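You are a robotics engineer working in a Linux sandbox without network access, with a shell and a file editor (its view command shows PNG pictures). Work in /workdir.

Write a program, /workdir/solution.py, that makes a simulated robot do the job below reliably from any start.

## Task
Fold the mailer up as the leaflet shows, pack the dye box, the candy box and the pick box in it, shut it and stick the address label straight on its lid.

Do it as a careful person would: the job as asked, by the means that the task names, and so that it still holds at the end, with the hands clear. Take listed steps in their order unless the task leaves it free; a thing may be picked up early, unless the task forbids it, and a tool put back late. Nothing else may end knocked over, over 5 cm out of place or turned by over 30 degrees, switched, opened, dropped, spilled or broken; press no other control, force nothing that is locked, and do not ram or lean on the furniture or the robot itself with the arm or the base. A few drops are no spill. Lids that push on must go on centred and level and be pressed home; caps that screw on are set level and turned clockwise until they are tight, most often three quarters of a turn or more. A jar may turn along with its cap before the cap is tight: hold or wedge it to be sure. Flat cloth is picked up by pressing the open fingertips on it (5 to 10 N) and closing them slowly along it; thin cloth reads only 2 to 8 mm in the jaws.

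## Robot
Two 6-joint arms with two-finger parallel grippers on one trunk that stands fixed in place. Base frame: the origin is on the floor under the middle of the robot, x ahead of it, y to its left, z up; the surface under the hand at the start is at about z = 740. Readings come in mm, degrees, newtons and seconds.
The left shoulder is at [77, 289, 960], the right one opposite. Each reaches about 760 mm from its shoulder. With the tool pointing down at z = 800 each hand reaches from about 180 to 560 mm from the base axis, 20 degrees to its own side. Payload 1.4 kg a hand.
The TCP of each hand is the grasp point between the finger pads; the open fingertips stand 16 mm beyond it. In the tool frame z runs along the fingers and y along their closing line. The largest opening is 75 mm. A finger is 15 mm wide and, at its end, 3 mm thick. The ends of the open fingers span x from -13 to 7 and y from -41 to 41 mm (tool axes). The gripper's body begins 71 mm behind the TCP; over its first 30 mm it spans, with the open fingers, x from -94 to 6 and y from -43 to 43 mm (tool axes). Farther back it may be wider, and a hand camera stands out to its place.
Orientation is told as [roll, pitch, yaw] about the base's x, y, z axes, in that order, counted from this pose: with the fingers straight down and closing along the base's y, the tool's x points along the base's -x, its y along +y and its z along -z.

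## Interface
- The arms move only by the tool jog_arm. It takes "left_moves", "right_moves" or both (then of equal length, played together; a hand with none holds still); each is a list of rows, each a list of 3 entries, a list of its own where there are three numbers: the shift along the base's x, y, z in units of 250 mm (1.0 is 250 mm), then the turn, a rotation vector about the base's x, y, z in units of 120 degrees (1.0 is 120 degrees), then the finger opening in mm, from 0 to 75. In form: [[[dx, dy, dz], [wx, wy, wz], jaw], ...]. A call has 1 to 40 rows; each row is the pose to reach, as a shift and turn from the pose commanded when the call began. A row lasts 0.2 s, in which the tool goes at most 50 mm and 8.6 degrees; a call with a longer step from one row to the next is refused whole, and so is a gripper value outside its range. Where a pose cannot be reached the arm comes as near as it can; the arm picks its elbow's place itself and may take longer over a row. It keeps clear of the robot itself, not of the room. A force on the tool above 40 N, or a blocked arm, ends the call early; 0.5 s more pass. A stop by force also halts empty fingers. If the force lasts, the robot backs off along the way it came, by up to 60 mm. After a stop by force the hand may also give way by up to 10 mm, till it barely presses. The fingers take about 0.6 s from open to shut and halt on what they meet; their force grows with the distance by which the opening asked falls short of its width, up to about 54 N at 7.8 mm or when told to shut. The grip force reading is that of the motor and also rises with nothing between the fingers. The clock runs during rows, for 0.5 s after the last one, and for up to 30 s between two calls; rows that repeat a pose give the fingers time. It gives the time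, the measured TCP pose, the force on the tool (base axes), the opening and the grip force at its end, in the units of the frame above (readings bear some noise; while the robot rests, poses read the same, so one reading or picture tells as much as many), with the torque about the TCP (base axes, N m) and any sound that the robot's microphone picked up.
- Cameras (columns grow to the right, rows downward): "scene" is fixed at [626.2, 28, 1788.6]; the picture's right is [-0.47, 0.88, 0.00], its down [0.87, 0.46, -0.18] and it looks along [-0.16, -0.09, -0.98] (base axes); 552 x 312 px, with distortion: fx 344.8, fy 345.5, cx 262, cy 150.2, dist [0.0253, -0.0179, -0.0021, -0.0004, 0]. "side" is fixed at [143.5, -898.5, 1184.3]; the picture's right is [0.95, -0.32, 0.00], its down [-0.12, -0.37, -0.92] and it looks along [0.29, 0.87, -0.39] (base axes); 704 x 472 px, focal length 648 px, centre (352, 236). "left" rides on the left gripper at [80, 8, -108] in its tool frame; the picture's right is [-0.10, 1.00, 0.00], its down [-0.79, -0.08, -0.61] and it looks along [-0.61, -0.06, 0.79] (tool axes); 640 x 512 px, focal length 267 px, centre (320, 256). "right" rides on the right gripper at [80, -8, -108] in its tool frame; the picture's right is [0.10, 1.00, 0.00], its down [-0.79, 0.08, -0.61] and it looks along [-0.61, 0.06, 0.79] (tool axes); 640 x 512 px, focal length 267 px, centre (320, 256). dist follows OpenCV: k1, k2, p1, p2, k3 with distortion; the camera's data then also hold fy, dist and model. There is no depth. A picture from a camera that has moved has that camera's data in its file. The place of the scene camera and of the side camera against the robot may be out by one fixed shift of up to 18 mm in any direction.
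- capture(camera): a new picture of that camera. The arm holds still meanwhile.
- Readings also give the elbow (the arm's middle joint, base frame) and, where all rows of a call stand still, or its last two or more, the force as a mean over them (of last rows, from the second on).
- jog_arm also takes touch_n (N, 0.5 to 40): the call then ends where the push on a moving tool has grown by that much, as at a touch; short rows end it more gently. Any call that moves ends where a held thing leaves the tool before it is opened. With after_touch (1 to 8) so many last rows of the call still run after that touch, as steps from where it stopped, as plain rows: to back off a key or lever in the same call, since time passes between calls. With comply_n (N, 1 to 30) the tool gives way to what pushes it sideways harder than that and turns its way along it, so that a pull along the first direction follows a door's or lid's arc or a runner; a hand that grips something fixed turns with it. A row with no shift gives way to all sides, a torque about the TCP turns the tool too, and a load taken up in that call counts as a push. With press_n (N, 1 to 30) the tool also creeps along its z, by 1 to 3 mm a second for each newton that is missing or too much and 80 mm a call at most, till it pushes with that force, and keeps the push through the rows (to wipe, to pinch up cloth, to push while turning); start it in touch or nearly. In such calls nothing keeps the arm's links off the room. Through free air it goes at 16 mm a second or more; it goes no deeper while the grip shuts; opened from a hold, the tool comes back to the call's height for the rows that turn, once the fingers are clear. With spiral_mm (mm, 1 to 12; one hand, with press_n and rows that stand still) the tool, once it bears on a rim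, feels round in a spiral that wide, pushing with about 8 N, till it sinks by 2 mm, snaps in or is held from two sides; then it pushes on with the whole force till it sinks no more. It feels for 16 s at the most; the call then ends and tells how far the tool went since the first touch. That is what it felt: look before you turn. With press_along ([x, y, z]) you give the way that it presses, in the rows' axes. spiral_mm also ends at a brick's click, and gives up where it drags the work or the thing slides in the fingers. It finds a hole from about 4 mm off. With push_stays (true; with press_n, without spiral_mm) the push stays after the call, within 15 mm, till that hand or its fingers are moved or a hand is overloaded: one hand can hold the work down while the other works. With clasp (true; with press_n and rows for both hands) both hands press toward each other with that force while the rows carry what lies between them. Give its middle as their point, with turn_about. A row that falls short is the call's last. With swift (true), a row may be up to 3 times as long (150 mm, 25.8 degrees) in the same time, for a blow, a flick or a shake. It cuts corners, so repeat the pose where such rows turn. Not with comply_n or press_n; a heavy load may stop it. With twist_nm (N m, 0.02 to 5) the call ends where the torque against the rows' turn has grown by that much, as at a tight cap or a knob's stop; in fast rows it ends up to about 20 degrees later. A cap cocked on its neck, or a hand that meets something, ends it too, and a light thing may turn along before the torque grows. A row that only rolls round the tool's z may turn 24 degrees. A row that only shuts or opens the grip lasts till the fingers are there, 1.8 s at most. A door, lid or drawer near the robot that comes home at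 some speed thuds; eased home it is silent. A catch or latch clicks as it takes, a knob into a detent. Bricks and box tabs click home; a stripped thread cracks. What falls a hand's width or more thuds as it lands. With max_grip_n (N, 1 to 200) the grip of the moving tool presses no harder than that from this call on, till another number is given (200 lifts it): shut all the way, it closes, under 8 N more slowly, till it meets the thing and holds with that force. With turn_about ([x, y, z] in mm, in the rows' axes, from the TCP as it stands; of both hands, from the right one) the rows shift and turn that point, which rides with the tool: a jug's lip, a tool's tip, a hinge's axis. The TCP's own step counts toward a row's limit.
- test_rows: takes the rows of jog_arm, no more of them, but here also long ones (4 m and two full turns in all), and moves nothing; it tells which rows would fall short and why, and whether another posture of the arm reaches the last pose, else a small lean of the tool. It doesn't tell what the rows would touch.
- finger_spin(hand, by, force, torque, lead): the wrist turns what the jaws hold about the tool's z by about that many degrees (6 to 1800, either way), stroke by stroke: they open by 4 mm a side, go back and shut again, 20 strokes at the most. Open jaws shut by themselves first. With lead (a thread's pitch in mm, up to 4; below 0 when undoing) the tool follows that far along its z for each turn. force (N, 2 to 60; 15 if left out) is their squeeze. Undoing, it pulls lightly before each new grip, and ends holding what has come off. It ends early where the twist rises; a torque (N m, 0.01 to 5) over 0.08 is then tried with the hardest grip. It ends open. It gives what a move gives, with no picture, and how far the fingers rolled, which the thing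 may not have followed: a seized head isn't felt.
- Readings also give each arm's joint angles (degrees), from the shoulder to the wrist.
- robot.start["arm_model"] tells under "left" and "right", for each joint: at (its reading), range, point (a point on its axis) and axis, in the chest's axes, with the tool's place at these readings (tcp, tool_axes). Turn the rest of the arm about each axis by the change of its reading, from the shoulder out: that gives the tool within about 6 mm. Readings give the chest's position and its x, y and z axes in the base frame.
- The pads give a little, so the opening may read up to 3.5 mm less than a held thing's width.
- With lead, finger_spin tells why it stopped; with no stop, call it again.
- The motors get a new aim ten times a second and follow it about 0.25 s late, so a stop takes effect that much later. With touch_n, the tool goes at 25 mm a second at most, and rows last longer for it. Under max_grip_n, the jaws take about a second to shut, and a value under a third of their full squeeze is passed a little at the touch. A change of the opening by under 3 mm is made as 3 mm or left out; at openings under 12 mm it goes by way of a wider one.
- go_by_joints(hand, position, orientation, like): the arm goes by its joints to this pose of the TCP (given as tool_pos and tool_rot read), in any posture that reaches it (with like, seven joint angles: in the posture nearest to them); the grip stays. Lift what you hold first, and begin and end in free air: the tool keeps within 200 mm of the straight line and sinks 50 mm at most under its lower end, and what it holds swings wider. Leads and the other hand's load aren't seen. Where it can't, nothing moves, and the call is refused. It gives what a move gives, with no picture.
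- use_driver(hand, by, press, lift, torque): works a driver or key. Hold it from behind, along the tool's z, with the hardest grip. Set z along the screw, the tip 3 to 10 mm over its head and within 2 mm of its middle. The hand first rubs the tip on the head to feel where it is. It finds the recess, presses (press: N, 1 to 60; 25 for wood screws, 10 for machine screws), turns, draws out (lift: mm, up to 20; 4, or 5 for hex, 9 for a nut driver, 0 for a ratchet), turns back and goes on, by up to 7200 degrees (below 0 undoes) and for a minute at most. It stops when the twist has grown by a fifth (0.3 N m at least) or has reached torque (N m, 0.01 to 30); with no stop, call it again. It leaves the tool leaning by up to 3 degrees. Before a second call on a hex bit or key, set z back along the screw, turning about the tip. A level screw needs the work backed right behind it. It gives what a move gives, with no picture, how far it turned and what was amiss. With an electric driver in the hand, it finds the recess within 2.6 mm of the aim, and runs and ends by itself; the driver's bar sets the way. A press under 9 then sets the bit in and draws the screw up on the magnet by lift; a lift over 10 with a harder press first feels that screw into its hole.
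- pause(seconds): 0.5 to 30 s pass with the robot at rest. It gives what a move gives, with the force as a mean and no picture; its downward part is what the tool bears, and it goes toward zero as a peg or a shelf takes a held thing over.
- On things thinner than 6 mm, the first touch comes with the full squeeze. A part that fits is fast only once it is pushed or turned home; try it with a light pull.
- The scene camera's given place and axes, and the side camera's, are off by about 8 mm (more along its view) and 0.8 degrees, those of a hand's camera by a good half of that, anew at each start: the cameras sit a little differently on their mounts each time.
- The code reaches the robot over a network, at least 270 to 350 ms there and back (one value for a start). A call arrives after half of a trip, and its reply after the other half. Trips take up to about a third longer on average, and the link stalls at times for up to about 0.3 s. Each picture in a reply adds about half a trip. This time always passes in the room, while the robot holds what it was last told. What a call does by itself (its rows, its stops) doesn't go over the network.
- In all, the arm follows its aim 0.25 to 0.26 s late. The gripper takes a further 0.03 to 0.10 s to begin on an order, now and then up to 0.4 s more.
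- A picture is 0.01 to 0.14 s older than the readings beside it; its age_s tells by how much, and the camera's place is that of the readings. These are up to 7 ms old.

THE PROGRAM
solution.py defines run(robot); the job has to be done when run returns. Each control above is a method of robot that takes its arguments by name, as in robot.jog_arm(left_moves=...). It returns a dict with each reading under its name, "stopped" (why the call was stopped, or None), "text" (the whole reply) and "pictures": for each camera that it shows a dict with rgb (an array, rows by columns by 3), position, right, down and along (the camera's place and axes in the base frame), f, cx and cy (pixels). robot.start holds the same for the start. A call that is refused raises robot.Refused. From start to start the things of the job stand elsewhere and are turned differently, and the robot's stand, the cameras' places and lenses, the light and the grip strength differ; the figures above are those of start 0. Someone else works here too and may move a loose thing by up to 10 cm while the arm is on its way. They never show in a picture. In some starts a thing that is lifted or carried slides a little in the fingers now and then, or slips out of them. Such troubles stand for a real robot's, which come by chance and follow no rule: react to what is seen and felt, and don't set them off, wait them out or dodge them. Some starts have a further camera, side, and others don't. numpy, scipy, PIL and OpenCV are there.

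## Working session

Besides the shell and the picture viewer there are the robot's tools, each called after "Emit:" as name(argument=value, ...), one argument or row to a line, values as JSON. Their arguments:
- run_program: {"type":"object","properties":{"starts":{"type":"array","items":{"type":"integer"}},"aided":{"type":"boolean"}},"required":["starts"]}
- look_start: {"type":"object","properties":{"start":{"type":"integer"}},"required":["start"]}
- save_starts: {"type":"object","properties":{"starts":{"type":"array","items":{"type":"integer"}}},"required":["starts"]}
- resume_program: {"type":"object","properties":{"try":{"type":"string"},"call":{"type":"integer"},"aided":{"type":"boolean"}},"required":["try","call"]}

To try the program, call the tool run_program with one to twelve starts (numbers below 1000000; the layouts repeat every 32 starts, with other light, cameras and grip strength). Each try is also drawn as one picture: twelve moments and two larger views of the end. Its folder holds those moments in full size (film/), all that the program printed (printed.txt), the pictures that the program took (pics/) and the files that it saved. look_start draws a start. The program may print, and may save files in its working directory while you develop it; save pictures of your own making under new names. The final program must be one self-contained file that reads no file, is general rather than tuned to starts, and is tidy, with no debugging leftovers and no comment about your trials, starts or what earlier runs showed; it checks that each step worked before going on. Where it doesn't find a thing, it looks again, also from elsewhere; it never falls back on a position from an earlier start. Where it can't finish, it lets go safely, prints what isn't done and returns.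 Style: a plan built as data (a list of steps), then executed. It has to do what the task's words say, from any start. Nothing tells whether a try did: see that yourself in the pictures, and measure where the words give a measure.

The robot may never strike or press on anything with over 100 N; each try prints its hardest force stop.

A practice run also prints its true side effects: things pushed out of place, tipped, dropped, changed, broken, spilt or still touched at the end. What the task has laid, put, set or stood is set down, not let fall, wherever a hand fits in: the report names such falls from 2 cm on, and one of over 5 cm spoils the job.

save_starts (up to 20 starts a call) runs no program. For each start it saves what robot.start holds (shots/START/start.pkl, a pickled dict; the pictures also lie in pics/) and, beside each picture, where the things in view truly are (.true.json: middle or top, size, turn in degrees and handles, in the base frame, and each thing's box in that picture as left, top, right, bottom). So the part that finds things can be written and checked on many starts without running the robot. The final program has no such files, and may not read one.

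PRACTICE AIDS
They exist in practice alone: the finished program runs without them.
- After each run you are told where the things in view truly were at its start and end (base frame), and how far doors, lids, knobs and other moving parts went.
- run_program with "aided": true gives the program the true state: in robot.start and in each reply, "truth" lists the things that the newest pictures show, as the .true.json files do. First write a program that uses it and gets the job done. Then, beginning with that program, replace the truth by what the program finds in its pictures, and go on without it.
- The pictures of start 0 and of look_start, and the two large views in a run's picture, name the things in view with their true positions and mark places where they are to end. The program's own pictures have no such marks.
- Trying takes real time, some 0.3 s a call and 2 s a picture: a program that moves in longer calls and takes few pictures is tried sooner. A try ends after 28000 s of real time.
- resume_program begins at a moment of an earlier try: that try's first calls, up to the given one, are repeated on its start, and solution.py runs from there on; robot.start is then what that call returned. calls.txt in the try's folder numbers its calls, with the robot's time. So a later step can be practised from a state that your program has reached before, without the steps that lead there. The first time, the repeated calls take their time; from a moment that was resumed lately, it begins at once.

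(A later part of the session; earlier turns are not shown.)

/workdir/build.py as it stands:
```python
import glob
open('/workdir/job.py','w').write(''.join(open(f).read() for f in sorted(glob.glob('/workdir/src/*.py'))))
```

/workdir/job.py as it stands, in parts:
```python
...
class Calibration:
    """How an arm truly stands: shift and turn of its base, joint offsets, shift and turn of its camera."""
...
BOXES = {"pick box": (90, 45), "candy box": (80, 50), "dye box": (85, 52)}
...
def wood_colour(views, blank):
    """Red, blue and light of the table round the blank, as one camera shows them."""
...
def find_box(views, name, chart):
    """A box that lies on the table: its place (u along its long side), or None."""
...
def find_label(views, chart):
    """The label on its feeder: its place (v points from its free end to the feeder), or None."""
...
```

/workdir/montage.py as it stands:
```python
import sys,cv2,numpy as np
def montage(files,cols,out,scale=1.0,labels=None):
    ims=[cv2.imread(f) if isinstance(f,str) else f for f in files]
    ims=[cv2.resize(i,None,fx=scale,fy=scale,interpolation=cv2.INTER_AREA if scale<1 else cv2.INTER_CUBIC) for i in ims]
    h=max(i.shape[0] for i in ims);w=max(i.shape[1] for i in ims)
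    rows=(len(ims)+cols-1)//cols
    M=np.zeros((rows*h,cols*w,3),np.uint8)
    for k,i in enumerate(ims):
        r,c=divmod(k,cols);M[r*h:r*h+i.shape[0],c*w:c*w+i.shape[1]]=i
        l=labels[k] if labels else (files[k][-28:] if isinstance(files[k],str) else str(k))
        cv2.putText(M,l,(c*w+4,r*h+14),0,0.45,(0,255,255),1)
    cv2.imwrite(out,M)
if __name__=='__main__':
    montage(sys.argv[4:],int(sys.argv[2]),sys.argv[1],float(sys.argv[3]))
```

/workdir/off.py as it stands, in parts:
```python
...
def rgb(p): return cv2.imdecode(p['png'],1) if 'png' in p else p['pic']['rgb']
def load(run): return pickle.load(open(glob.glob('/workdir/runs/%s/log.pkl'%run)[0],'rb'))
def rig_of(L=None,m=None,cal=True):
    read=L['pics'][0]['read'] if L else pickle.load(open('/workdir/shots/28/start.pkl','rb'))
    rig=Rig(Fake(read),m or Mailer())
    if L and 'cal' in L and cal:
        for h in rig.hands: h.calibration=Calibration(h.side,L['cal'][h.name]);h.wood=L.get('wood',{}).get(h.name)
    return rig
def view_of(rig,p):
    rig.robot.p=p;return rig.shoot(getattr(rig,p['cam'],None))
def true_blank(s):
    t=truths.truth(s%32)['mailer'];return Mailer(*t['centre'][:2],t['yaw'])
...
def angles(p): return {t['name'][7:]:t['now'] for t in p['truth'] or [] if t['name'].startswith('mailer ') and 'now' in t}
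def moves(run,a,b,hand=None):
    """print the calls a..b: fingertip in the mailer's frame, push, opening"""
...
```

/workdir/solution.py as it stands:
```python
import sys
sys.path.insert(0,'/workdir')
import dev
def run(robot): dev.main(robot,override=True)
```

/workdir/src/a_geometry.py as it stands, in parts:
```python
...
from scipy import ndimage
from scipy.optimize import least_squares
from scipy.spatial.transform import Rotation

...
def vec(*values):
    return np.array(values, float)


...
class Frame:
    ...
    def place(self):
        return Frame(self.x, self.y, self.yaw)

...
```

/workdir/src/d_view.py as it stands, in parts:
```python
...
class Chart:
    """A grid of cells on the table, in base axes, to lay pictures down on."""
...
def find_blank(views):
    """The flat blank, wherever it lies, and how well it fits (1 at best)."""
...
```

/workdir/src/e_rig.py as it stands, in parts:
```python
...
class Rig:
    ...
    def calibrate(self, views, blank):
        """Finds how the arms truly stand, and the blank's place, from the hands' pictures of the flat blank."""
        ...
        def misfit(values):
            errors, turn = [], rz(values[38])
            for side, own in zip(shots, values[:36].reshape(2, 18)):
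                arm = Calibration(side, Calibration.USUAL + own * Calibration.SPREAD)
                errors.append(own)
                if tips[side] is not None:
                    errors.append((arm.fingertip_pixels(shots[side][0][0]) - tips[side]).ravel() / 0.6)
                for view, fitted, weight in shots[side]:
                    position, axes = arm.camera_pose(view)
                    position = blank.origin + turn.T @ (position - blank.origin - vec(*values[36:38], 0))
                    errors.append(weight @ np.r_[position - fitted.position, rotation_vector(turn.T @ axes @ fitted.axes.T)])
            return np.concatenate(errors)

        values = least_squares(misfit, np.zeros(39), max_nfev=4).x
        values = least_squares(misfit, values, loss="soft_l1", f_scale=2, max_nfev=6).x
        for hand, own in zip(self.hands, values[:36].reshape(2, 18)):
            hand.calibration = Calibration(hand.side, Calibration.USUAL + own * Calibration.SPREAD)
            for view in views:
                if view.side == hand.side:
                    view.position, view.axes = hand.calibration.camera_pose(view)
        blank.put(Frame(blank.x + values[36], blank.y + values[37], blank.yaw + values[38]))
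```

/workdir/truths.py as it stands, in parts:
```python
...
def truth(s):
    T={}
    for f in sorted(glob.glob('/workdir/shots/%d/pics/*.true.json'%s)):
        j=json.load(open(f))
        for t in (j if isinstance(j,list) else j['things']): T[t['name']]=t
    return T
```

```bash
cd /workdir; python3 - <<'E'
from off import *
for s in (28,18,25):
    L=load('109_start%d'%s)
    print('==',s)
    for k,v in L['cal'].items(): print(k,(v-Calibration.USUAL)/Calibration.SPREAD)
    print(' '.join('n%d %s %.0f/%.0f'%(L['pics'][l['pic']]['n'],''.join(w[0] for w in n.split()),l['seen'].angles[n],angles(L['pics'][l['pic']]).get(n,-99)) for l in L['looks'] for n in l['spans']), 'cpu',np.mean([l['cpu'] for l in L['looks']]).round(2))
moves('109_start28',222,252)
print();moves('109_start18',170,190)
print();moves('109_start25',188,246)
E
```

```text
== 28
left [-0.2 -0.4 -0.4  0.3 -0.7  0.  -0.   0.7 -0.3  0.3  0.1  0.1  2.6 -1.3 -2.6  0.5 -1.3 -0.2]
right [ 0.2  0.4 -1.  -0.6 -1.7 -0.1 -0.1  0.9  0.7  0.4 -0.4  0.3  1.4 -0.  -1.2 -0.9 -0.8  0.3]
n83 lbe 1/0 n85 lbe 1/0 n93 lbe 20/20 n101 lbe 32/33 n111 lbe 60/59 n114 lbe 59/59 n123 lbe 60/59 n126 rbe 1/0 n134 rbe 4/2 n142 rbe 4/2 n150 rbe 19/19 n158 rbe 30/32 n169 rbe 69/69 n173 rbe 69/69 n178 rbe 89/87 n181 rbe 89/87 n184 riw -1/0 n193 riw 20/19 n196 lbe 59/59 n200 lbe 60/59 n205 lbe 89/87 n208 lbe 89/87 n211 liw 1/0 n220 liw 18/17 n223 fw -3/-99 n232 fw 19/-99 n243 fw 9/-99 n251 fw 9/-99 n258 fw 10/-99 n265 fw 10/-99 n277 fw 9/-99 n285 fw 9/-99 n292 fw 15/-99 n303 fw 10/-99 cpu 0.15
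== 18
left [-0.  -0.5 -0.1 -0.3 -1.   0.1 -0.1  0.3  1.5 -0.3 -1.1 -0.  -0.2 -1.   0.6 -0.3  0.6  0.3]
right [ 0.   0.5 -0.3  0.1 -0.5 -0.1 -0.1 -0.1  0.9  0.2  0.5 -0.3 -0.6  0.3  1.6 -0.9  0.4  1.1]
n76 rbe 2/0 n78 rbe 1/0 n87 rbe 2/0 n95 rbe 2/0 n104 rbe 20/18 n114 rbe 34/34 n128 rbe 66/68 n131 rbe 65/68 n140 rbe 67/66 n143 rbe 67/66 n148 rbe 67/66 n153 rbe 89/86 n156 rbe 88/86 n159 riw -0/0 n168 riw 19/18 n171 lbe 1/0 n179 lbe 18/19 cpu 0.14
== 25
left [-0.  -0.9  0.2  0.2 -1.2 -0.4  0.5  0.7 -0.1 -0.3  0.3  0.2  0.7  0.6  0.7 -0.3 -0.3  0.7]
right [ 0.   0.9 -0.3 -0.3  0.4  0.4  0.5 -1.2  0.4  0.1  1.1  0.   0.5 -1.  -1.   0.1  0.4  0. ]
n72 rbe 2/0 n80 rbe 20/19 n88 rbe 30/32 n98 rbe 60/59 n102 rbe 61/59 n107 rbe 90/88 n110 rbe 89/88 n113 riw -0/0 n122 riw 0/0 n131 riw 19/19 n134 lbe 1/0 n142 lbe 18/19 n151 lbe 32/33 n161 lbe 59/59 n165 lbe 60/59 n170 lbe 91/88 n173 lbe 91/88 n176 liw -0/0 n186 liw 18/18 n189 fw -1/-99 n198 fw 14/-99 n207 fw 17/-99 n216 fw 21/-99 n225 fw 25/-99 n233 fw 26/-99 n241 fw 25/-99 cpu 0.15
222 440 picture:1035  l tip [378.5   1.6 198.1] jaw 0.0 push [-1. -1.  5.] F [-3. -1. -2.] r tip [149.   -1.7 170.4] jaw 0.0 push [-1.  1. -3.] F [-4. -1. -0.]  
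224 444 stroke:1350  r tip [ 50.7 -96.   17.6] jaw 75.1 push [-1.  2. -9.] F [1. 0. 2.]  
225 445 settle:391  r tip [  56.6 -101.7    2.3] jaw 74.8 push [ -2.   2. -20.] F [-3. -1. 18.]  
226 446 settle:391   
227 449 stroke:1352  r tip [ 56.4 -96.6   1.7] jaw 62.1 push [ -2.   1. -20.] F [-2.  1. 18.]  
228 453 stroke:1356  r tip [ 56.3 -81.7  26.3] jaw 62.1 push [ -2.   3. -23.] F [-3.  1. 16.]  
229 455 stroke:1359  r tip [ 55.7 -85.7  29.5] jaw 73.7 push [-2.  1. -7.] F [2. 2. 3.]  
230 457 stroke:1360  r tip [  51.6 -100.1   90.6] jaw 73.9 push [-1.  3. -1.] F [ 2.  2. -0.]  
231 459 picture:1035  r tip [147.5   2.1 174. ] jaw 0.0 push [-2.  1. -9.] F [-4. -1. -2.]  
233 462 stroke:1350  r tip [ 50.8 -94.4  17.8] jaw 75.1 push [-1.  2. -8.] F [ 0. -0.  1.]  
234 464 settle:391  r tip [  56.2 -103.5    3. ] jaw 74.8 push [ -2.  -1. -22.] F [-3. -1. 23.]  
235 467 stroke:1352  r tip [ 55.8 -97.6   2.5] jaw 60.6 push [ -2.  -2. -18.] F [-0. -0. 19.]  
236 471 stroke:1356  r tip [ 55.5 -60.6   6.9] jaw 0.0 push [-0.  0. -5.] F [-1.  0.  3.]  
237 474 stroke:1362  r tip [ 59.1 -75.1   5.6] jaw 0.0 push [ -3.   6. -12.] F [2. 0. 6.]  
238 477 stroke:1363  r tip [ 56.3 -56.8   5.5] jaw 0.0 push [-2.  2. -9.] F [-4. -1.  7.]  
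239 479 stroke:1365  r tip [ 55.  -68.8   5.7] jaw 0.0 push [-2.  6. -7.] F [0. 2. 3.]  
240 481 stroke:1366  r tip [ 52.3 -61.9   9.2] jaw 24.1 push [-1.  2. -4.] F [ 0. -0.  1.]  
241 482 stroke:1367  r tip [ 47.1 -70.1  95. ] jaw 24.1 push [ 2. -5.  5.] F [ 1. -0. -1.]  
242 484 picture:1035  r tip [145.8   3.9 171.1] jaw 0.0 push [-1. -0. -3.] F [-3. -1. -1.]  
244 488 stroke:1350  r tip [ 50.4 -95.   16.5] jaw 75.1 push [-0.  1. -3.] F [-1.  0.  3.]  
245 490 settle:391  r tip [  55.3 -104.2    2.9] jaw 74.8 push [ -2.  -1. -21.] F [-4. -0. 24.]  
246 491 settle:391   
247 494 stroke:1352  r tip [ 55.2 -98.    2.1] jaw 60.6 push [ -1.  -3. -19.] F [-2.  1. 20.]  
248 495 stroke:1359  r tip [  54.7 -101.6    4.4] jaw 72.5 push [ -2.   3. -15.] F [-2. -1. 10.]  
249 496 stroke:1360  r tip [ 46.4 -89.3  89.3] jaw 72.8 push [ 3. -3.  8.] F [-1.  1. -2.]  
250 498 picture:1035  r tip [147.5   6.7 169.1] jaw 0.0 push [-0. -1.  2.] F [-4. -1. -2.]  
252 502 stroke:1350  r tip [ 51.8 -95.1  16.3] jaw 75.1 push [-0.  1. -2.] F [-0.  1.  2.]  

170 315 picture:1035  l tip [ 62.7  28.8 150.4] jaw 0.0 push [ 1. -1.  0.] F [-5.  3. -1.] r tip [284.2 -25.1 199.9] jaw 0.0 push [-1. -0. -0.] F [-3. -0. -1.]  
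172 318 stroke:1350  l tip [124.4  88.8  19.6] jaw 69.0 push [-1.  5. -8.] F [0. 0. 3.]  
173 320 settle:391  l tip [130.4  79.9   0.6] jaw 68.6 push [ -1.   5. -19.] F [-6.  4. 24.]  
174 323 stroke:1352  l tip [126.4  80.4   0.7] jaw 56.3 push [ -0.   3. -17.] F [-5.  3. 26.]  
175 328 stroke:1356  l tip [108.5  84.9  20.7] jaw 48.7 push [ -1.   2. -16.] F [ 0.  2. 16.]  
176 329 stroke:1359  l tip [113.3  87.   26.4] jaw 60.3 push [-0.  2. -5.] F [-1. -2.  5.]  
177 331 stroke:1360  l tip [135.4  90.7  91.2] jaw 75.0 push [-3.  1.  0.] F [ 3. -4. -0.]  
178 333 picture:1035  l tip [ 63.6  31.6 150.1] jaw 0.0 push [ 1. -2.  1.] F [-3.  3. -1.]  
180 336 stroke:1350  l tip [123.8  88.7  20.4] jaw 66.9 push [-0.  5. -8.] F [-1.  0.  2.]  
181 338 settle:391  l tip [132.1  80.7   1.3] jaw 66.6 push [  1.   3. -17.] F [-6.  3. 26.]  
182 339 settle:391   
183 342 stroke:1352  l tip [125.3  82.6   0.8] jaw 51.5 push [  2.   3. -16.] F [-5.  3. 26.]  
184 346 stroke:1356  l tip [114.5  88.2  19.7] jaw 44.9 push [0. 0. 0.] F [-0.  0.  5.]  stopped in row 11 (left hand): the held 
185 348 stroke:1356  l tip [108.5  85.8  22.1] jaw 41.4 push [ -1.   3. -19.] F [-0.  0. 22.]  
186 350 stroke:1359  l tip [109.6  85.2  24.2] jaw 50.5 push [ -1.   4. -20.] F [-2.  4.  2.]  stopped in row 2 (left hand): the force 

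188 362 picture:1035  r tip [143.8   7.4 169.8] jaw 0.0 push [-1.  1. -1.] F [-4. -1. -1.]  
190 366 stroke:1350  r tip [ 51.5 -94.8  16.3] jaw 75.1 push [-1.  1. -4.] F [ 0. -0.  1.]  
191 367 settle:391  r tip [ 56.8 -99.9   1.7] jaw 74.7 push [ -1.   1. -16.] F [-3.  1. 17.]  
192 369 settle:391   
193 371 stroke:1352  r tip [ 57.3 -96.9   0.5] jaw 66.8 push [ -2.   1. -19.] F [-4. -0. 25.]  
194 376 stroke:1356  r tip [ 57.2 -83.1  25.4] jaw 66.1 push [ -3.   4. -22.] F [-4.  2. 14.]  
195 377 stroke:1359  r tip [ 57.  -88.   30.8] jaw 74.7 push [ -3.   2. -10.] F [2. 2. 4.]  
196 379 stroke:1360  r tip [ 50.9 -99.1  91.6] jaw 75.1 push [-1.  4. -5.] F [ 2.  2. -0.]  
197 381 picture:1035  r tip [141.8  10.6 170.9] jaw 0.0 push [-1. -1. -2.] F [-5. -1. -1.]  
199 384 stroke:1350  r tip [ 51.2 -94.4  16.9] jaw 74.9 push [-1.  1. -4.] F [1. 0. 2.]  
200 386 settle:391  r tip [  56.8 -102.4    2.8] jaw 74.5 push [ -3.  -0. -21.] F [-4. -3. 23.]  
201 387 settle:391   
202 390 stroke:1352  r tip [ 56.9 -98.1   2.1] jaw 64.8 push [ -2.  -2. -20.] F [-2.  0. 24.]  
203 394 stroke:1356  r tip [ 57.4 -82.8  26.1] jaw 64.6 push [ -3.   5. -21.] F [-5.  1. 14.]  
204 395 stroke:1359  r tip [ 56.7 -88.2  30.7] jaw 74.2 push [-3.  4. -7.] F [4. 2. 5.]  
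205 397 stroke:1360  r tip [ 51.  -98.3  89.7] jaw 74.5 push [-0.  3.  1.] F [ 2.  2. -0.]  
206 399 picture:1035  r tip [141.1  11.8 170.3] jaw 0.0 push [-1. -1. -1.] F [-3.  0. -1.]  
208 402 stroke:1350  r tip [ 51.3 -93.2  16.7] jaw 75.1 push [-1.  1. -3.] F [-1.  0.  2.]  
209 404 settle:391  r tip [  57.2 -101.2    2.5] jaw 74.7 push [ -3.  -1. -20.] F [-3. -1. 25.]  
210 406 settle:391   
211 408 stroke:1352  r tip [ 57.4 -96.3   1.9] jaw 65.0 push [ -3.  -2. -21.] F [-1.  1. 24.]  
212 413 stroke:1356  r tip [ 57.6 -81.9  25.8] jaw 64.4 push [ -3.   5. -21.] F [ 0.  4. 14.]  
213 414 stroke:1359  r tip [ 56.6 -87.9  31.2] jaw 74.7 push [-3.  4. -8.] F [3. 1. 4.]  
214 416 stroke:1360  r tip [ 51.3 -98.8  90.8] jaw 75.1 push [-1.  4. -3.] F [ 2.  2. -1.]  
215 418 picture:1035  r tip [139.8  14.7 170.1] jaw 0.0 push [-0. -1. -0.] F [-4. -1. -2.]  
217 421 stroke:1350  r tip [ 50.  -91.9  16.9] jaw 75.1 push [ 0.  1. -3.] F [-0.  0.  2.]  
218 423 settle:391  r tip [  56.3 -101.1    2.6] jaw 74.9 push [ -3.  -1. -20.] F [-2. -2. 23.]  
219 424 settle:391   
220 427 stroke:1352  r tip [ 56.9 -95.5   1.7] jaw 64.4 push [ -2.  -2. -19.] F [-2.  0. 24.]  
221 432 stroke:1356  r tip [ 57.1 -81.   25.6] jaw 63.2 push [ -3.   5. -21.] F [-7.  2. 12.]  
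222 433 stroke:1359  r tip [ 56.2 -86.7  31.5] jaw 74.7 push [-3.  3. -8.] F [4. 1. 2.]  
223 435 stroke:1360  r tip [ 51.5 -96.1  89.9] jaw 75.1 push [-1.  3. -0.] F [3. 2. 1.]  
224 437 picture:1035  r tip [137.7  14.1 171.4] jaw 0.0 push [-1. -1. -2.] F [-4. -1. -3.]  
226 440 stroke:1350  r tip [ 50.3 -93.   19.6] jaw 75.1 push [ -1.   3. -14.] F [ 0. -1.  2.]  
227 442 settle:391  r tip [ 55.7 -99.    2.3] jaw 74.9 push [ -2.  -1. -19.] F [-2. -0. 19.]  
228 444 settle:391  r tip [ 56.2 -98.4   2.3] jaw 74.7 push [ -3.  -1. -24.] F [-3. -1. 23.]  
229 446 stroke:1352  r tip [ 55.6 -87.1   1.4] jaw 47.5 push [ -2.  -4. -16.] F [ 1. -0. 17.]  
230 448 stroke:1359  r tip [ 55.4 -90.1   3.4] jaw 59.4 push [ -3.   3. -12.] F [-6. -2.  8.]  
231 449 stroke:1360  r tip [ 49.6 -87.8  90.3] jaw 75.1 push [ 1. -1.  3.] F [-1.  0. -2.]  
232 451 picture:1035  r tip [139.1  14.5 169.5] jaw 0.0 push [-0. -2.  1.] F [-4. -1. -1.]  
234 454 stroke:1350  r tip [ 50.4 -92.3  19.3] jaw 74.7 push [ -1.   2. -13.] F [ 0. -0.  2.]  
235 456 settle:391  r tip [ 55.5 -98.5   2.4] jaw 74.3 push [ -2.  -1. -20.] F [-2. -0. 21.]  
236 458 settle:391   
237 460 stroke:1352  r tip [ 54.8 -87.1   1.3] jaw 46.4 push [ -1.  -4. -15.] F [ 0.  0. 16.]  
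238 462 stroke:1359  r tip [ 54.5 -88.9   3.5] jaw 58.3 push [ -2.   2. -11.] F [-5. -1.  6.]  
239 463 stroke:1360  r tip [ 46.1 -83.2  88.9] jaw 75.1 push [ 3. -3.  9.] F [-0. -0. -2.]  
240 465 picture:1035  r tip [136.9  15.8 170.1] jaw 0.0 push [-0. -1.  0.] F [-4. -0. -2.]  
242 468 stroke:1350  r tip [ 49.8 -91.8  19.5] jaw 74.9 push [ -1.   2. -13.] F [1. 1. 1.]  
243 470 settle:391  r tip [ 55.9 -98.9   2.3] jaw 74.7 push [ -2.  -1. -19.] F [-3. -2. 21.]  
244 472 settle:391   
245 473 stroke:1352  r tip [ 55.6 -92.1   3.1] jaw 60.5 push [ -3.  -2. -25.] F [-2.  0.  7.]  stopped in row 5 (right hand): the force
```

```bash
cd /workdir; grep -n "^def " ops*.py | cut -c1-150; cat runs/106_start28/solution.py | head -40
```

```text
ops.py:3:def cs(a): return A(np.cos(rad(a)),np.sin(rad(a)))
ops.py:4:def other(h): return 'left' if h=='right' else 'right'
ops.py:5:def drag(d,h,goal,yaw=-90):
ops.py:11:def lift(d,h,at,L,top,o,I=20):
ops.py:17:def push(d,h,at,L,top,o,z=8):
ops.py:22:def hold_base(d,h,v=38): d.hold(h,122,v,0,-1.5,0,70,n=16);d.say('hold',h)
ops.py:23:def front_lift(d):
ops.py:28:def front_over(d):
ops.py:33:def front_ear(d,h):
ops.py:37:def side_lift(d,h):
ops.py:39:def move_box(d,h,name,to):
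ops.py:45:def ear_lift(d,h,sv,top=100):
ops.py:48:def ear_raise(d,h,sv,top,ear=62,r=45,n=30):
ops.py:56:def front_stroke(d,h,u,top,out=0,N=20,b=3,g=14):
ops.py:65:def front_fork(d,h,u,a0,out=0,b=2,last=-30):
ops2.py:3:def see(d,tag=''):
ops2.py:7:def now(d,k): return d.T.get('mailer '+k,{'now':0})['now']
ops2.py:8:def stroke(d,h,at,top,N=20,g=11,tilts=(3,4.2,1.8,5)):
ops2.py:23:def site(f,L,gap,push,fn): fn.f,fn.L,fn.gap,fn.push=f,L,gap,push;return fn
ops2.py:27:def front_twist(d,h,u=75,out=20,top=50,xc=340):
ops2.py:41:def hold(d,h,u=62,v=-10,N=18,o=(0,0,0,70)):
ops2.py:44:def sweep(d,h,W,v=40,hold=3): d.mv(h,*W,v=v,hold=hold)
ops2.py:45:def back_ear(d,h):
ops3.py:3:def brief(d,tag,h):
ops3.py:11:def ratchet(d,h,at,top=40,last=50,N=20,g=11,n=8,once=False,tilts=(3,4.2,1.8,5.4,.6)):
ops3.py:37:def front_ear(d,h,top=125):
ops3.py:42:def side_up(d,h,top=100):
ops4.py:5:def stroke(d,h,at,top,last,b=3):
ops4.py:24:def fold(d,h,at,goal,top,last,n=7):
ops4.py:30:def wp(d,h,tip,R,jaw,F=(0,0,0),f=0,jc=None):
ops4.py:35:def Rx(a): return rv([a,0,0])
ops4.py:36:def Ry(a): return rv([0,a,0])
ops4.py:37:def back_wall(d,h,top=50,a=30,b=16,keep=88):
ops4.py:48:def side_roll(d,h,v=-24,bk=14):
ops4.py:63:def back_wall(d,h,a=17,b=40,l0=-20,l1=45,end=90):
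ops4.py:75:def front_over(d,h,u=70,out=35,r=26,top=148,N=12,wait=0):
ops5.py:3:def swing(d,h,W,ts,N,**k):
ops5.py:6:def leave(d,h,jaw=24,by=90):
ops5.py:8:def over(d,h,key,W,top=147,N=12):
ops5.py:13:def front_over(d,h,u=70,out=35):
ops5.py:16:def ear_over(d,h,back=20):
ops5.py:19:def front_ear(d,h,top=140,z=28,r=44):
ops5.py:27:def back_wall(d,h,l0,t1,a=34,b=22,keep=False,N=10):
ops5.py:37:def away(d,h): d.go(**{h:[(d.cmd[h][0]*A(1,1,0)+A(0,0,max(d.cmd[h][0][2],900)),),d.wv(h,330,-340*SGN[h],170,0,0)]})
ops5.py:38:def carry(d,h,x,y,yaw=-90,u=30):
ops6.py:7:def S_front(h,u=50,out=10): return Site('front wall',(u,-59),(0,-1),69.5,Ry(out)@Rz(90)@BASE_R,1,3,11,22)
ops6.py:8:def S_ear(h,back=25): return Site(h+' back ear',(100,92),(1,0),53.5,Rx(back)@BASE_R,-1,9,5.5,18)
ops6.py:9:def S_side(h,back=10): return Site(h+' inner wall',(180.1,0),(1,0),67.2,Rx(back)@BASE_R,-1,4.5,7,18)
ops6.py:10:def lowest(R): return 6*abs(R[2,0])
ops6.py:11:def stroke(d,h,S,top,last,b=3):
ops6.py:33:def fold(d,h,S,goal,top=44,last=25,n=8):
ops6.py:38:def over(d,h,S,r,top=0,N=12,to=None):
ops6.py:50:def over(d,h,S,r,top=0,N=12,to=None,at=None):
ops6.py:66:def front_ear(d,h,top=140,z=28,r=44,dbg=False):
ops6.py:76:def front_ear(d,h,top=148,r=44):
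ops6.py:84:def front_up(d,h):
ops6.py:87:def back_wall(d,h,a=17,b=40,l0=-20,l1=40,end=88,N=16):
ops7.py:2:def ear_grip(d,h,t0,l0,a=17,b=40):
ops7.py:11:def back_up(d,h,t1=36,end=89):
ops7.py:17:def dbg(d,h):
ops7.py:20:def over(d,h,S,r,top=0,N=12,to=None,at=None,wait=0):
ops7.py:37:def front_ear(d,h,top=156,r=44):
ops7.py:45:def push_on(d,h,W,**k):
ops7.py:50:def sounds(r): return [l for l in r['text'].split('\n') if 'click' in l or 'sound' in l or 'hear' in l]
ops7.py:51:def side_roll(d,h,v=-22,bk=14):
ops7.py:72:def side_roll(d,h,v=-22,bk=26):
ops7.py:93:def side_roll(d,h,v=-22,bk=26):
ops7.py:114:def side_roll(d,h,v=-20,bk=27):
ops7.py:132:def ear_grip(d,h,t0,l0,a=26,b=37):
ops7.py:141:def front_ear(d,h,top=150,r=32,z=30):
ops8.py:2:def ear_sweep(d,h,top=158,r=40,bk=20):
ops8.py:10:def shift(d,h,dx,dy=0):
ops8.py:12:def wall_press(d,h,v=-15,N=28,u=98,bk=8):
ops8.py:19:def wall_hold(d,h,v=-15,bk=25):
ops8.py:22:def side_roll(d,h,v=-20,bk=27):
ops8.py:37:def lid_v(d,z):
ops8.py:39:def wing(d,h,top=158,r=40,z=138,L=68):
ops8.py:51:def wall_free(d,h,by=85):
ops8.py:53:def front_hold(d,h,u=65,out=25):
ops8.py:56:def flap_pinch(d,h,out=45,u=45,r=36,top=78,back=20):
ops8.py:64:def flap_die(d,h,top=150,r=44,u=25,out=25):
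ops8.py:73:def tuck(d,h,u=10,out=12):
ops8.py:88:def tuck(d,h,u=10,out=12):
ops8.py:102:def lab(d,tag):
ops8.py:104:def label_take(d,h='right',lean=62,deep=14):
ops8.py:112:def label_take(d,h='right',lean=60,deep=12,th=80):
ops9.py:2:def lrep(d,tag,h='right'):
ops9.py:4:def label_take(d,h='right',lean=55,u=34,r=15):
ops9.py:13:def label_put(d,c,yaw,h='right',lean=65,u=34,r=15):
ops9.py:19:def label_press(d,h='right'):
ops9.py:25:def label_put(d,c,yaw,h='right',lean=68,u=34,r=15):
ops9.py:35:def label_press(d,h='right'):
import sys; sys.path.insert(0,'/workdir')
from ops9 import *
def run(robot):
    d=Rig(robot);see(d)
    for h in HANDS: d.anchor(h);away(d,h)
    h='right'
    for tip,R in (((60,40,150),np.eye(3)),((150,10,200),Ry(15)@Rz(90)),((120,-60,140),Ry(30)@Rz(90))):
        d.go(**{h:wp(d,h,tip,R@BASE_R,0)},hold=2);d.cap(h)
```

```bash
cd /workdir; sed -n 1,37p ops6.py; sed -n 84,87p ops6.py; sed -n 20,37p ops7.py; grep -n -A14 "def to_cmd_f" *.py; grep -n -A16 "def land\|def settle\|def push" rig.py
```

```text
from ops5 import *
class Site:
    """a free panel that lies flat: hinge point, outward direction, length, the hand's pose over it"""
    def __init__(s,key,at,n,L,R,f,gap,g,N):
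        s.key,s.at,s.n,s.L,s.R,s.f,s.gap,s.g,s.N=key,A(*at,0),A(*n,0),L,R,f,gap,g,N;s.ax=np.cross(s.n,A(0,0,1))
    def turn(s,a): return rv(s.ax*a)
def S_front(h,u=50,out=10): return Site('front wall',(u,-59),(0,-1),69.5,Ry(out)@Rz(90)@BASE_R,1,3,11,22)
def S_ear(h,back=25): return Site(h+' back ear',(100,92),(1,0),53.5,Rx(back)@BASE_R,-1,9,5.5,18)
def S_side(h,back=10): return Site(h+' inner wall',(180.1,0),(1,0),67.2,Rx(back)@BASE_R,-1,4.5,7,18)
def lowest(R): return 6*abs(R[2,0])
def stroke(d,h,S,top,last,b=3):
    a0=now(d,S.key);N=S.N;span=S.L*cs(a0)[0];r0=-min(9,S.gap+(S.L-span)*.6);J=min(75,span-r0+7)
    def W(a,j,N=0,jc=None,z=2.8,r=r0):
        R=S.turn(a)@S.R;return wp(d,h,S.at+S.n*r+A(0,0,z+lowest(R)),R,j,-S.n*N*.2*(a>0)-A(0,0,N),S.f,jc)
    go=lambda W,**k:d.go(**{h:W},**k);jaw=lambda:d.last[h+'_opening'];flat=a0<6
    if not flat: b=1.5
    def Wl(j,N,jc=None,z=2.8):
        if not flat: return W(-b,j,N,jc,z)
        R=S.turn(-b)@S.R;return wp(d,h,S.at+S.n*r0+A(0,0,z+lowest(R))-R@A(0,-S.f*j/2,0),R,j,(0,0,-N),0,jc)
    go([W(-b,J,z=80),W(-b,J,z=16)],hold=1)
    z=1.8+d.settle(h,lambda dz:Wl(J,N,z=1.8+dz),N)
    jc=S.L-15 if flat else 0
    j=span-r0;go(Wl(j,N,jc,z),hold=8,max_grip_n=S.g*(1.6 if a0>30 else 1));j=jaw();log='b%.1f z%.1f j%.0f'%(b,z,j)
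    if j>span-8:
        go([W(a,j,N,jc,z) for a in np.linspace(-b,top,9)],w=20,hold=1);j=jaw();log+=' j%.0f'%j
        if flat or j>S.L*.6:
            go(W(top,min(75,j+12),N*.3,None,z),hold=2,max_grip_n=200);go(W(top*.6,75,0,z=35));go(W(0,75,0,z=90));see(d,log);return False
    elif flat: go((None,None,J),hold=2,max_grip_n=200);d.up(h,70);see(d,log);return False
    go(W(0,3,8,0,z+1,-1.4),hold=4,max_grip_n=200)
    go([W(a,3,N*.6,0,z+1+a/30,-1.4) for a in np.linspace(0,last,9)],w=20,hold=3)
    go([W(a,3,2,0,z+2,-1.4) for a in np.linspace(last,-10,5)],w=40)
    go(W(-10,24,0,24,z+5,-10),hold=3);go(W(-5,24,0,24,z+90,5));see(d,log+' pinch');return True
def fold(d,h,S,goal,top=44,last=25,n=8):
    tilts=[3,4.2,1.8,5.4,.6,3,3,3]
    for k in range(n):
        if now(d,S.key)>goal: return
        stroke(d,h,S,top,last,tilts[k])
def front_up(d,h):
    W=lambda v,z:wp(d,h,(80,v,z),Rx(12)@Rz(90)@BASE_R,0)
    d.go(**{h:[W(-100,120),W(-100,45)]});d.go(**{h:W(-62,48)},v=50,hold=3);brief(d,'push',h);d.go(**{h:[W(-95,48),W(-95,120)]});see(d)
def back_wall(d,h,a=17,b=40,l0=-20,l1=40,end=88,N=16):
def over(d,h,S,r,top=0,N=12,to=None,at=None,wait=0):
    t0=now(d,S.key);go=lambda W,**k:d.go(**{h:W},**k)
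    def W(t,j=0,out=0,dz=0):
        R=S.turn(t-90)@S.R;return wp(d,h,S.at+A(0,0,1.4+dz)+S.turn(t)@S.n*r-out*R[:,2],R,j)
    def carry(to,t):
        d.c,d.Q=A(*to[:2],741),Rz(to[2]);go([W(t,dz=4),W(t,dz=1)],v=80,w=20,hold=1)
    t1=min(t0+6,max(t0,80));z=A(0,0,50)
    p=W(t1,40,55);go([(p[0]+z,*p[1:]),p],hold=1);go(W(t1,40),v=80,hold=1);go(W(t0),hold=4,max_grip_n=200)
    if d.last[h+'_opening']<1: print('missed');return
    if at: go(W(t0,dz=4));carry(at,t0)
    if top:
        swing(d,h,W,np.linspace(t0,top,9),N,hold=6,push_stays=True);brief(d,'top',h);t0=.64*(top-15)
        for k in range(wait): d.r.pause(seconds=30);brief(d,'wait',h)
        swing(d,h,W,np.linspace(top,t0,6),N*.6)
    if to:
        d.go(**{h:(d.cmd[h][0]+A(0,0,12),)},v=50,hold=1);d.anchor(h);carry(to,t0)
    leave(d,h);see(d)
def front_ear(d,h,top=156,r=44):
kin.py:49:def to_cmd_f(h,p,R,off,F,at):
kin.py-50-    """command that brings the tool to p,R while it pushes with F (N) at the point at"""
kin.py-51-    q=ik(h,p,R)
kin.py-52-    if q is None: print('unreachable',h,p);return p,R
kin.py-53-    _,_,P,Ax=fk(h,q,True);tau=(np.cross((at-P)/1000,F)*Ax).sum(1)
kin.py-54-    return fk(h,q-off+np.degrees(tau/KP))
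kin.py-55-def est_force(h,pc,Rc,p,R,at):
kin.py-56-    """force that the tool exerts at a point, from how far the joints trail the command"""
kin.py-57-    q=ik(h,p,R)
kin.py-58-    if q is None or ik(h,pc,Rc) is None: return np.zeros(3)
kin.py-59-    tau=np.radians(ik(h,pc,Rc)-q)*KP;_,_,P,Ax=fk(h,q,True);J=np.cross(Ax,(at-P)/1000);w=1/A(1,1,1,.15,.1,.1)
kin.py-60-    return np.linalg.lstsq(J*w[:,None],tau*w,rcond=None)[0]
kin.py-61-def within_reach(h,p,R):
kin.py-62-    """the pose itself, or the nearest one pitched about the fingertips that the arm reaches"""
kin.py-63-    if margin(h,p,R)>.5: return p,R,0
--
kin.py:70:def to_cmd_f(h,p,R,off,F,at):
kin.py-71-    p,R,k=within_reach(h,p,R)
kin.py-72-    q=ik(h,p,R);_,_,P,Ax=fk(h,q,True);tau=(np.cross((at-P)/1000,F)*Ax).sum(1)
kin.py-73-    return fk(h,q-off+np.degrees(tau/KP))
kin.py-74-def to_cmd(h,p,R,off): return to_cmd_f(h,p,R,off,np.zeros(3),p)
kin.py-75-Dev.clamp=staticmethod(within_reach)
24:    def land(s,h,u,v,*o,z=0,f=0):
25-        for dz in(-6,-11):
26-            s.mv(h,(u,v,z+dz,*o),v=30,hold=1);z0=s.tip(h,f)[2]
27-            if z0-z-dz>2.5: break
28-        return z0
29-    def wv(s,h,x,y,z,yaw,jaw):
30-        R=Rz(yaw)@R0;return (*to_cmd(h,A(x,y,740+z+TIP),R,s.off[h]),jaw)
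31-    def anchor(s,h):
32-        p,R=s.pos(h),s.rot(h)
33-        r=s.r.go_by_joints(hand=h,position=p.tolist(),orientation=to_rpy(R).tolist(),like=s.last[h+'_joint angles']);s.note(r);s.cmd[h]=(p,R)
34-    def hold(s,h,u,v,*o,n=14):
35-        s.mv(h,(u,v,60,*o),(u,v,14,*o),hold=1);z0=s.land(h,u,v,*o,z=3);s.mv(h,(u,v,z0-n/2,*o),v=30)
36-    def up(s,h,dz=50,**kw):
37-        s.go(**{h:(s.cmd[h][0]+A(0,0,dz),)},v=120,hold=1,**kw)
38-    def say(s,tag,h=None,f=0):
39-        print(tag,'t=%.0f'%s.last['time'],*(['tip',s.tip(h,f).round().astype(int),'F',s.force(h).round().astype(int),'j%.1f'%s.last[h+'_opening']] if h else []),s.angles())
40-    def wf(s,h,a,F,fp=0):
--
47:    def push(s,h,f=0):
48-        p,R=s.pos(h),s.rot(h);F=est_force(h,*s.cmd[h],p,R,p+R@A(0,-SGN[h]*f*s.last[h+'_opening']/2,TIP))@s.Q;F[0]*=SGN[h];return F
49-    def say2(s,tag,h):
50-        j=s.jaw[h];s.jaw[h]=s.last[h+'_opening']
51-        I=lambda x:','.join('%.0f'%k for k in x);print(tag,'tips',I(s.tip(h,-1)),I(s.tip(h,1)),'lean',I(s.ang(h)),'P',I(s.push(h)),'F',I(s.force(h)),'j%.1f g%.0f'%(s.last[h+'_opening'],s.last[h+'_gripper_force']),s.angles());s.jaw[h]=j
52:    def settle(s,h,W,N):
53-        """lower onto something until the push is about N; W(dz) is the waypoint"""
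54-        dz=3.
55-        for k in range(4):
56-            s.go(**{h:W(dz)},v=30,hold=1);P=-s.push(h)[2]-3
57-            if abs(P-N)<3: break
58-            dz+=np.clip((P-N)/4,-3,3)
59-        return dz
```

```bash
cd /workdir; python3 - <<'E'
def sub(f,a,b):
    s=open(f).read();assert a in s,(f,a);open(f,'w').write(s.replace(a,b,1))
sub('src/e_rig.py','''        values = least_squares(misfit, np.zeros(39), max_nfev=4).x
        values = least_squares(misfit, values, loss="soft_l1", f_scale=2, max_nfev=6).x
''','''        values, prior = np.zeros(39), np.diag([1.0] * 36 + [0.0] * 3)
        for scale in (100, 6, 2, 2):
            errors = misfit(values)
            slopes = np.array([(misfit(values + step) - errors) / 0.01 for step in np.eye(39) * 0.01]).T
            weighted = slopes.T / np.sqrt(1 + (errors / scale) ** 2)
            values -= np.linalg.solve(weighted @ slopes + prior, weighted @ errors + prior @ values)
''')
sub('src/e_rig.py','''                errors.append(own)
''','')
sub('src/a_geometry.py','from scipy.optimize import least_squares\n','')
E
python3 build.py; cat > t5.py <<'E'
from off import *
def resurvey(run):
    L=load(run);rig=rig_of(L,cal=False);ps=[p for p in L['pics'] if p['n']<=52 and p['cam'] in('left','right')]
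    k=[i for i,p in enumerate(ps) if p['cam']=='left'];ps=[p for i,p in enumerate(ps) if not(p['n']>46 and p['cam']=='left')]
    views=[view_of(rig,p) for p in ps];blank,score=find_blank(views);b0=blank.place();t=time.time();rig.calibrate(views,blank)
    for h in rig.hands:
        own=[v for v in views if v.side==h.side];h.wood=wood_colour(own,blank)
        for v in own: v.wood=h.wood
    return L,rig,views,blank,b0
if __name__=='__main__':
  for s in (7,28,18,25):
    L,rig,views,blank,b0=resurvey('109_start%d'%s);tb=true_blank(s)
    print(s,len(views),b0,vec(blank.x-tb.x,blank.y-tb.y,blank.yaw-tb.yaw))
    for h in rig.hands: print(h.name,(h.calibration.values-Calibration.USUAL)/Calibration.SPREAD)
    for name in BOXES: print(name,*find_box(views,name,Chart()),truths.truth(s)[name]['centre'])
    print(find_label(views,Chart()),truths.truth(s)['address label'])
E
python3 t5.py; python3 - <<'E'
from off import *
L=load('109_start7');montage([rgb(L['pics'][i])[...,::-1] for i in range(len(L['pics'])) if L['pics'][i]['n'] in (50,78,85,33)],2,'v/a.png',.8)
E
```

```text
7 20 Frame(x=np.float64(308.0), y=np.float64(-118.0), yaw=-90) [-5.2  4.6  0.5]
left [-0.6 -1.1 -1.1 -0.  -1.6  0.1 -0.1  0.8  1.1  0.6  1.4 -0.2 -1.8  0.6  1.1 -0.   0.3 -0.6]
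right [ 0.6  1.1 -1.2 -0.5 -0.6 -0.4 -0.5 -0.1  1.3  0.9 -2.3 -1.2 -3.1  1.4  2.8 -1.2 -1.8 -0. ]
pick box Frame(x=np.float64(460.0), y=np.float64(-390.0), yaw=np.int64(68)) 2.0602524280548096 [462.0, -398.0, 748.0]
candy box Frame(x=np.float64(460.0), y=np.float64(102.0), yaw=np.int64(88)) 2.1330885887145996 [470.0, 99.0, 748.0]
dye box Frame(x=np.float64(452.0), y=np.float64(226.0), yaw=np.int64(-2)) 2.135035514831543 [461.0, 221.0, 748.0]
(Frame(x=np.float64(568.0), y=np.float64(-398.0), yaw=np.float64(-86.0)), 1.2575416564941406) {'name': 'address label', 'centre': [569.0, -409.0, 815.0], 'size': [95.0, 95.0, 0.0], 'yaw': -86.0, 'tilt': 0, 'foot_top_z': [814.0, 816.0], 'box': [453, 330, 593, 390]}
28 21 Frame(x=np.float64(404.0), y=np.float64(-46.0), yaw=-90) [-3.1  0.   0.1]
left [-0.2 -0.4 -0.4  0.3 -0.7  0.  -0.   0.7 -0.3  0.3  0.1  0.1  2.6 -1.3 -2.6  0.5 -1.3 -0.2]
right [ 0.2  0.4 -0.9 -0.5 -1.9 -0.1 -0.1  1.   0.8  0.4 -0.4  0.3  1.4 -0.  -1.2 -0.9 -0.8  0.2]
pick box Frame(x=np.float64(308.0), y=np.float64(-386.0), yaw=np.int64(172)) 2.041360855102539 [312.0, -389.0, 748.0]
candy box Frame(x=np.float64(416.0), y=np.float64(258.0), yaw=np.int64(68)) 2.1471071243286133 [419.0, 259.0, 748.0]
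dye box Frame(x=np.float64(292.0), y=np.float64(174.0), yaw=np.int64(74)) 2.179868698120117 [297.0, 176.0, 748.0]
(Frame(x=np.float64(556.0), y=np.float64(-282.0), yaw=np.float64(-122.5)), 1.3380439281463623) {'name': 'address label', 'centre': [557.0, -285.0, 815.0], 'size': [95.0, 95.0, 0.0], 'yaw': -121.0, 'tilt': 0, 'foot_top_z': [814.0, 816.0], 'box': [516, 240, 605, 285]}
18 22 Frame(x=np.float64(356.0), y=np.float64(-46.0), yaw=-75) [-2.3 -4.2 -0.4]
left [-0.  -0.5 -0.2 -0.3 -1.   0.1 -0.1  0.4  1.4 -0.3 -1.1 -0.  -0.2 -1.   0.6 -0.3  0.6  0.3]
right [ 0.   0.5 -0.3  0.1 -0.5 -0.1 -0.1 -0.1  0.9  0.3  0.5 -0.3 -0.6  0.3  1.6 -0.9  0.4  1. ]
pick box Frame(x=np.float64(464.0), y=np.float64(-354.0), yaw=np.int64(164)) 2.101869583129883 [468.0, -352.0, 748.0]
candy box Frame(x=np.float64(488.0), y=np.float64(234.0), yaw=np.int64(50)) 2.104647159576416 [491.0, 242.0, 748.0]
dye box Frame(x=np.float64(368.0), y=np.float64(242.0), yaw=np.int64(168)) 2.200824022293091 [370.0, 246.0, 748.0]
(Frame(x=np.float64(572.0), y=np.float64(-322.0), yaw=np.float64(-89.5)), 1.1924563646316528) {'name': 'address label', 'centre': [573.0, -320.0, 815.0], 'size': [95.0, 95.0, 0.0], 'yaw': -86.0, 'tilt': 0, 'foot_top_z': [814.0, 816.0], 'box': [298, 181, 352, 199]}
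25 21 Frame(x=np.float64(380.0), y=np.float64(-46.0), yaw=-90) [ 1.6 -1.2 -0.6]
left [-0.  -0.8  0.2  0.3 -1.2 -0.4  0.5  0.6 -0.1 -0.3  0.3  0.2  0.7  0.6  0.7 -0.3 -0.3  0.6]
right [ 0.   0.8 -0.5 -0.3  0.4  0.4  0.5 -1.3  0.2  0.1  1.1  0.1  0.5 -0.9 -1.   0.2  0.5  0. ]
pick box Frame(x=np.float64(264.0), y=np.float64(-306.0), yaw=np.int64(74)) 1.8669085502624512 [265.0, -307.0, 748.0]
candy box Frame(x=np.float64(544.0), y=np.float64(198.0), yaw=np.int64(68)) 2.1287381649017334 [541.0, 200.0, 748.0]
dye box Frame(x=np.float64(296.0), y=np.float64(286.0), yaw=np.int64(82)) 2.197063684463501 [292.0, 290.0, 748.0]
(Frame(x=np.float64(564.0), y=np.float64(-318.0), yaw=np.float64(-86.0)), 1.4224138259887695) {'name': 'address label', 'centre': [562.0, -318.0, 815.0], 'size': [95.0, 95.0, 0.0], 'yaw': -86.0, 'tilt': 0, 'foot_top_z': [814.0, 816.0], 'box': [515, 312, 630, 359]}
```

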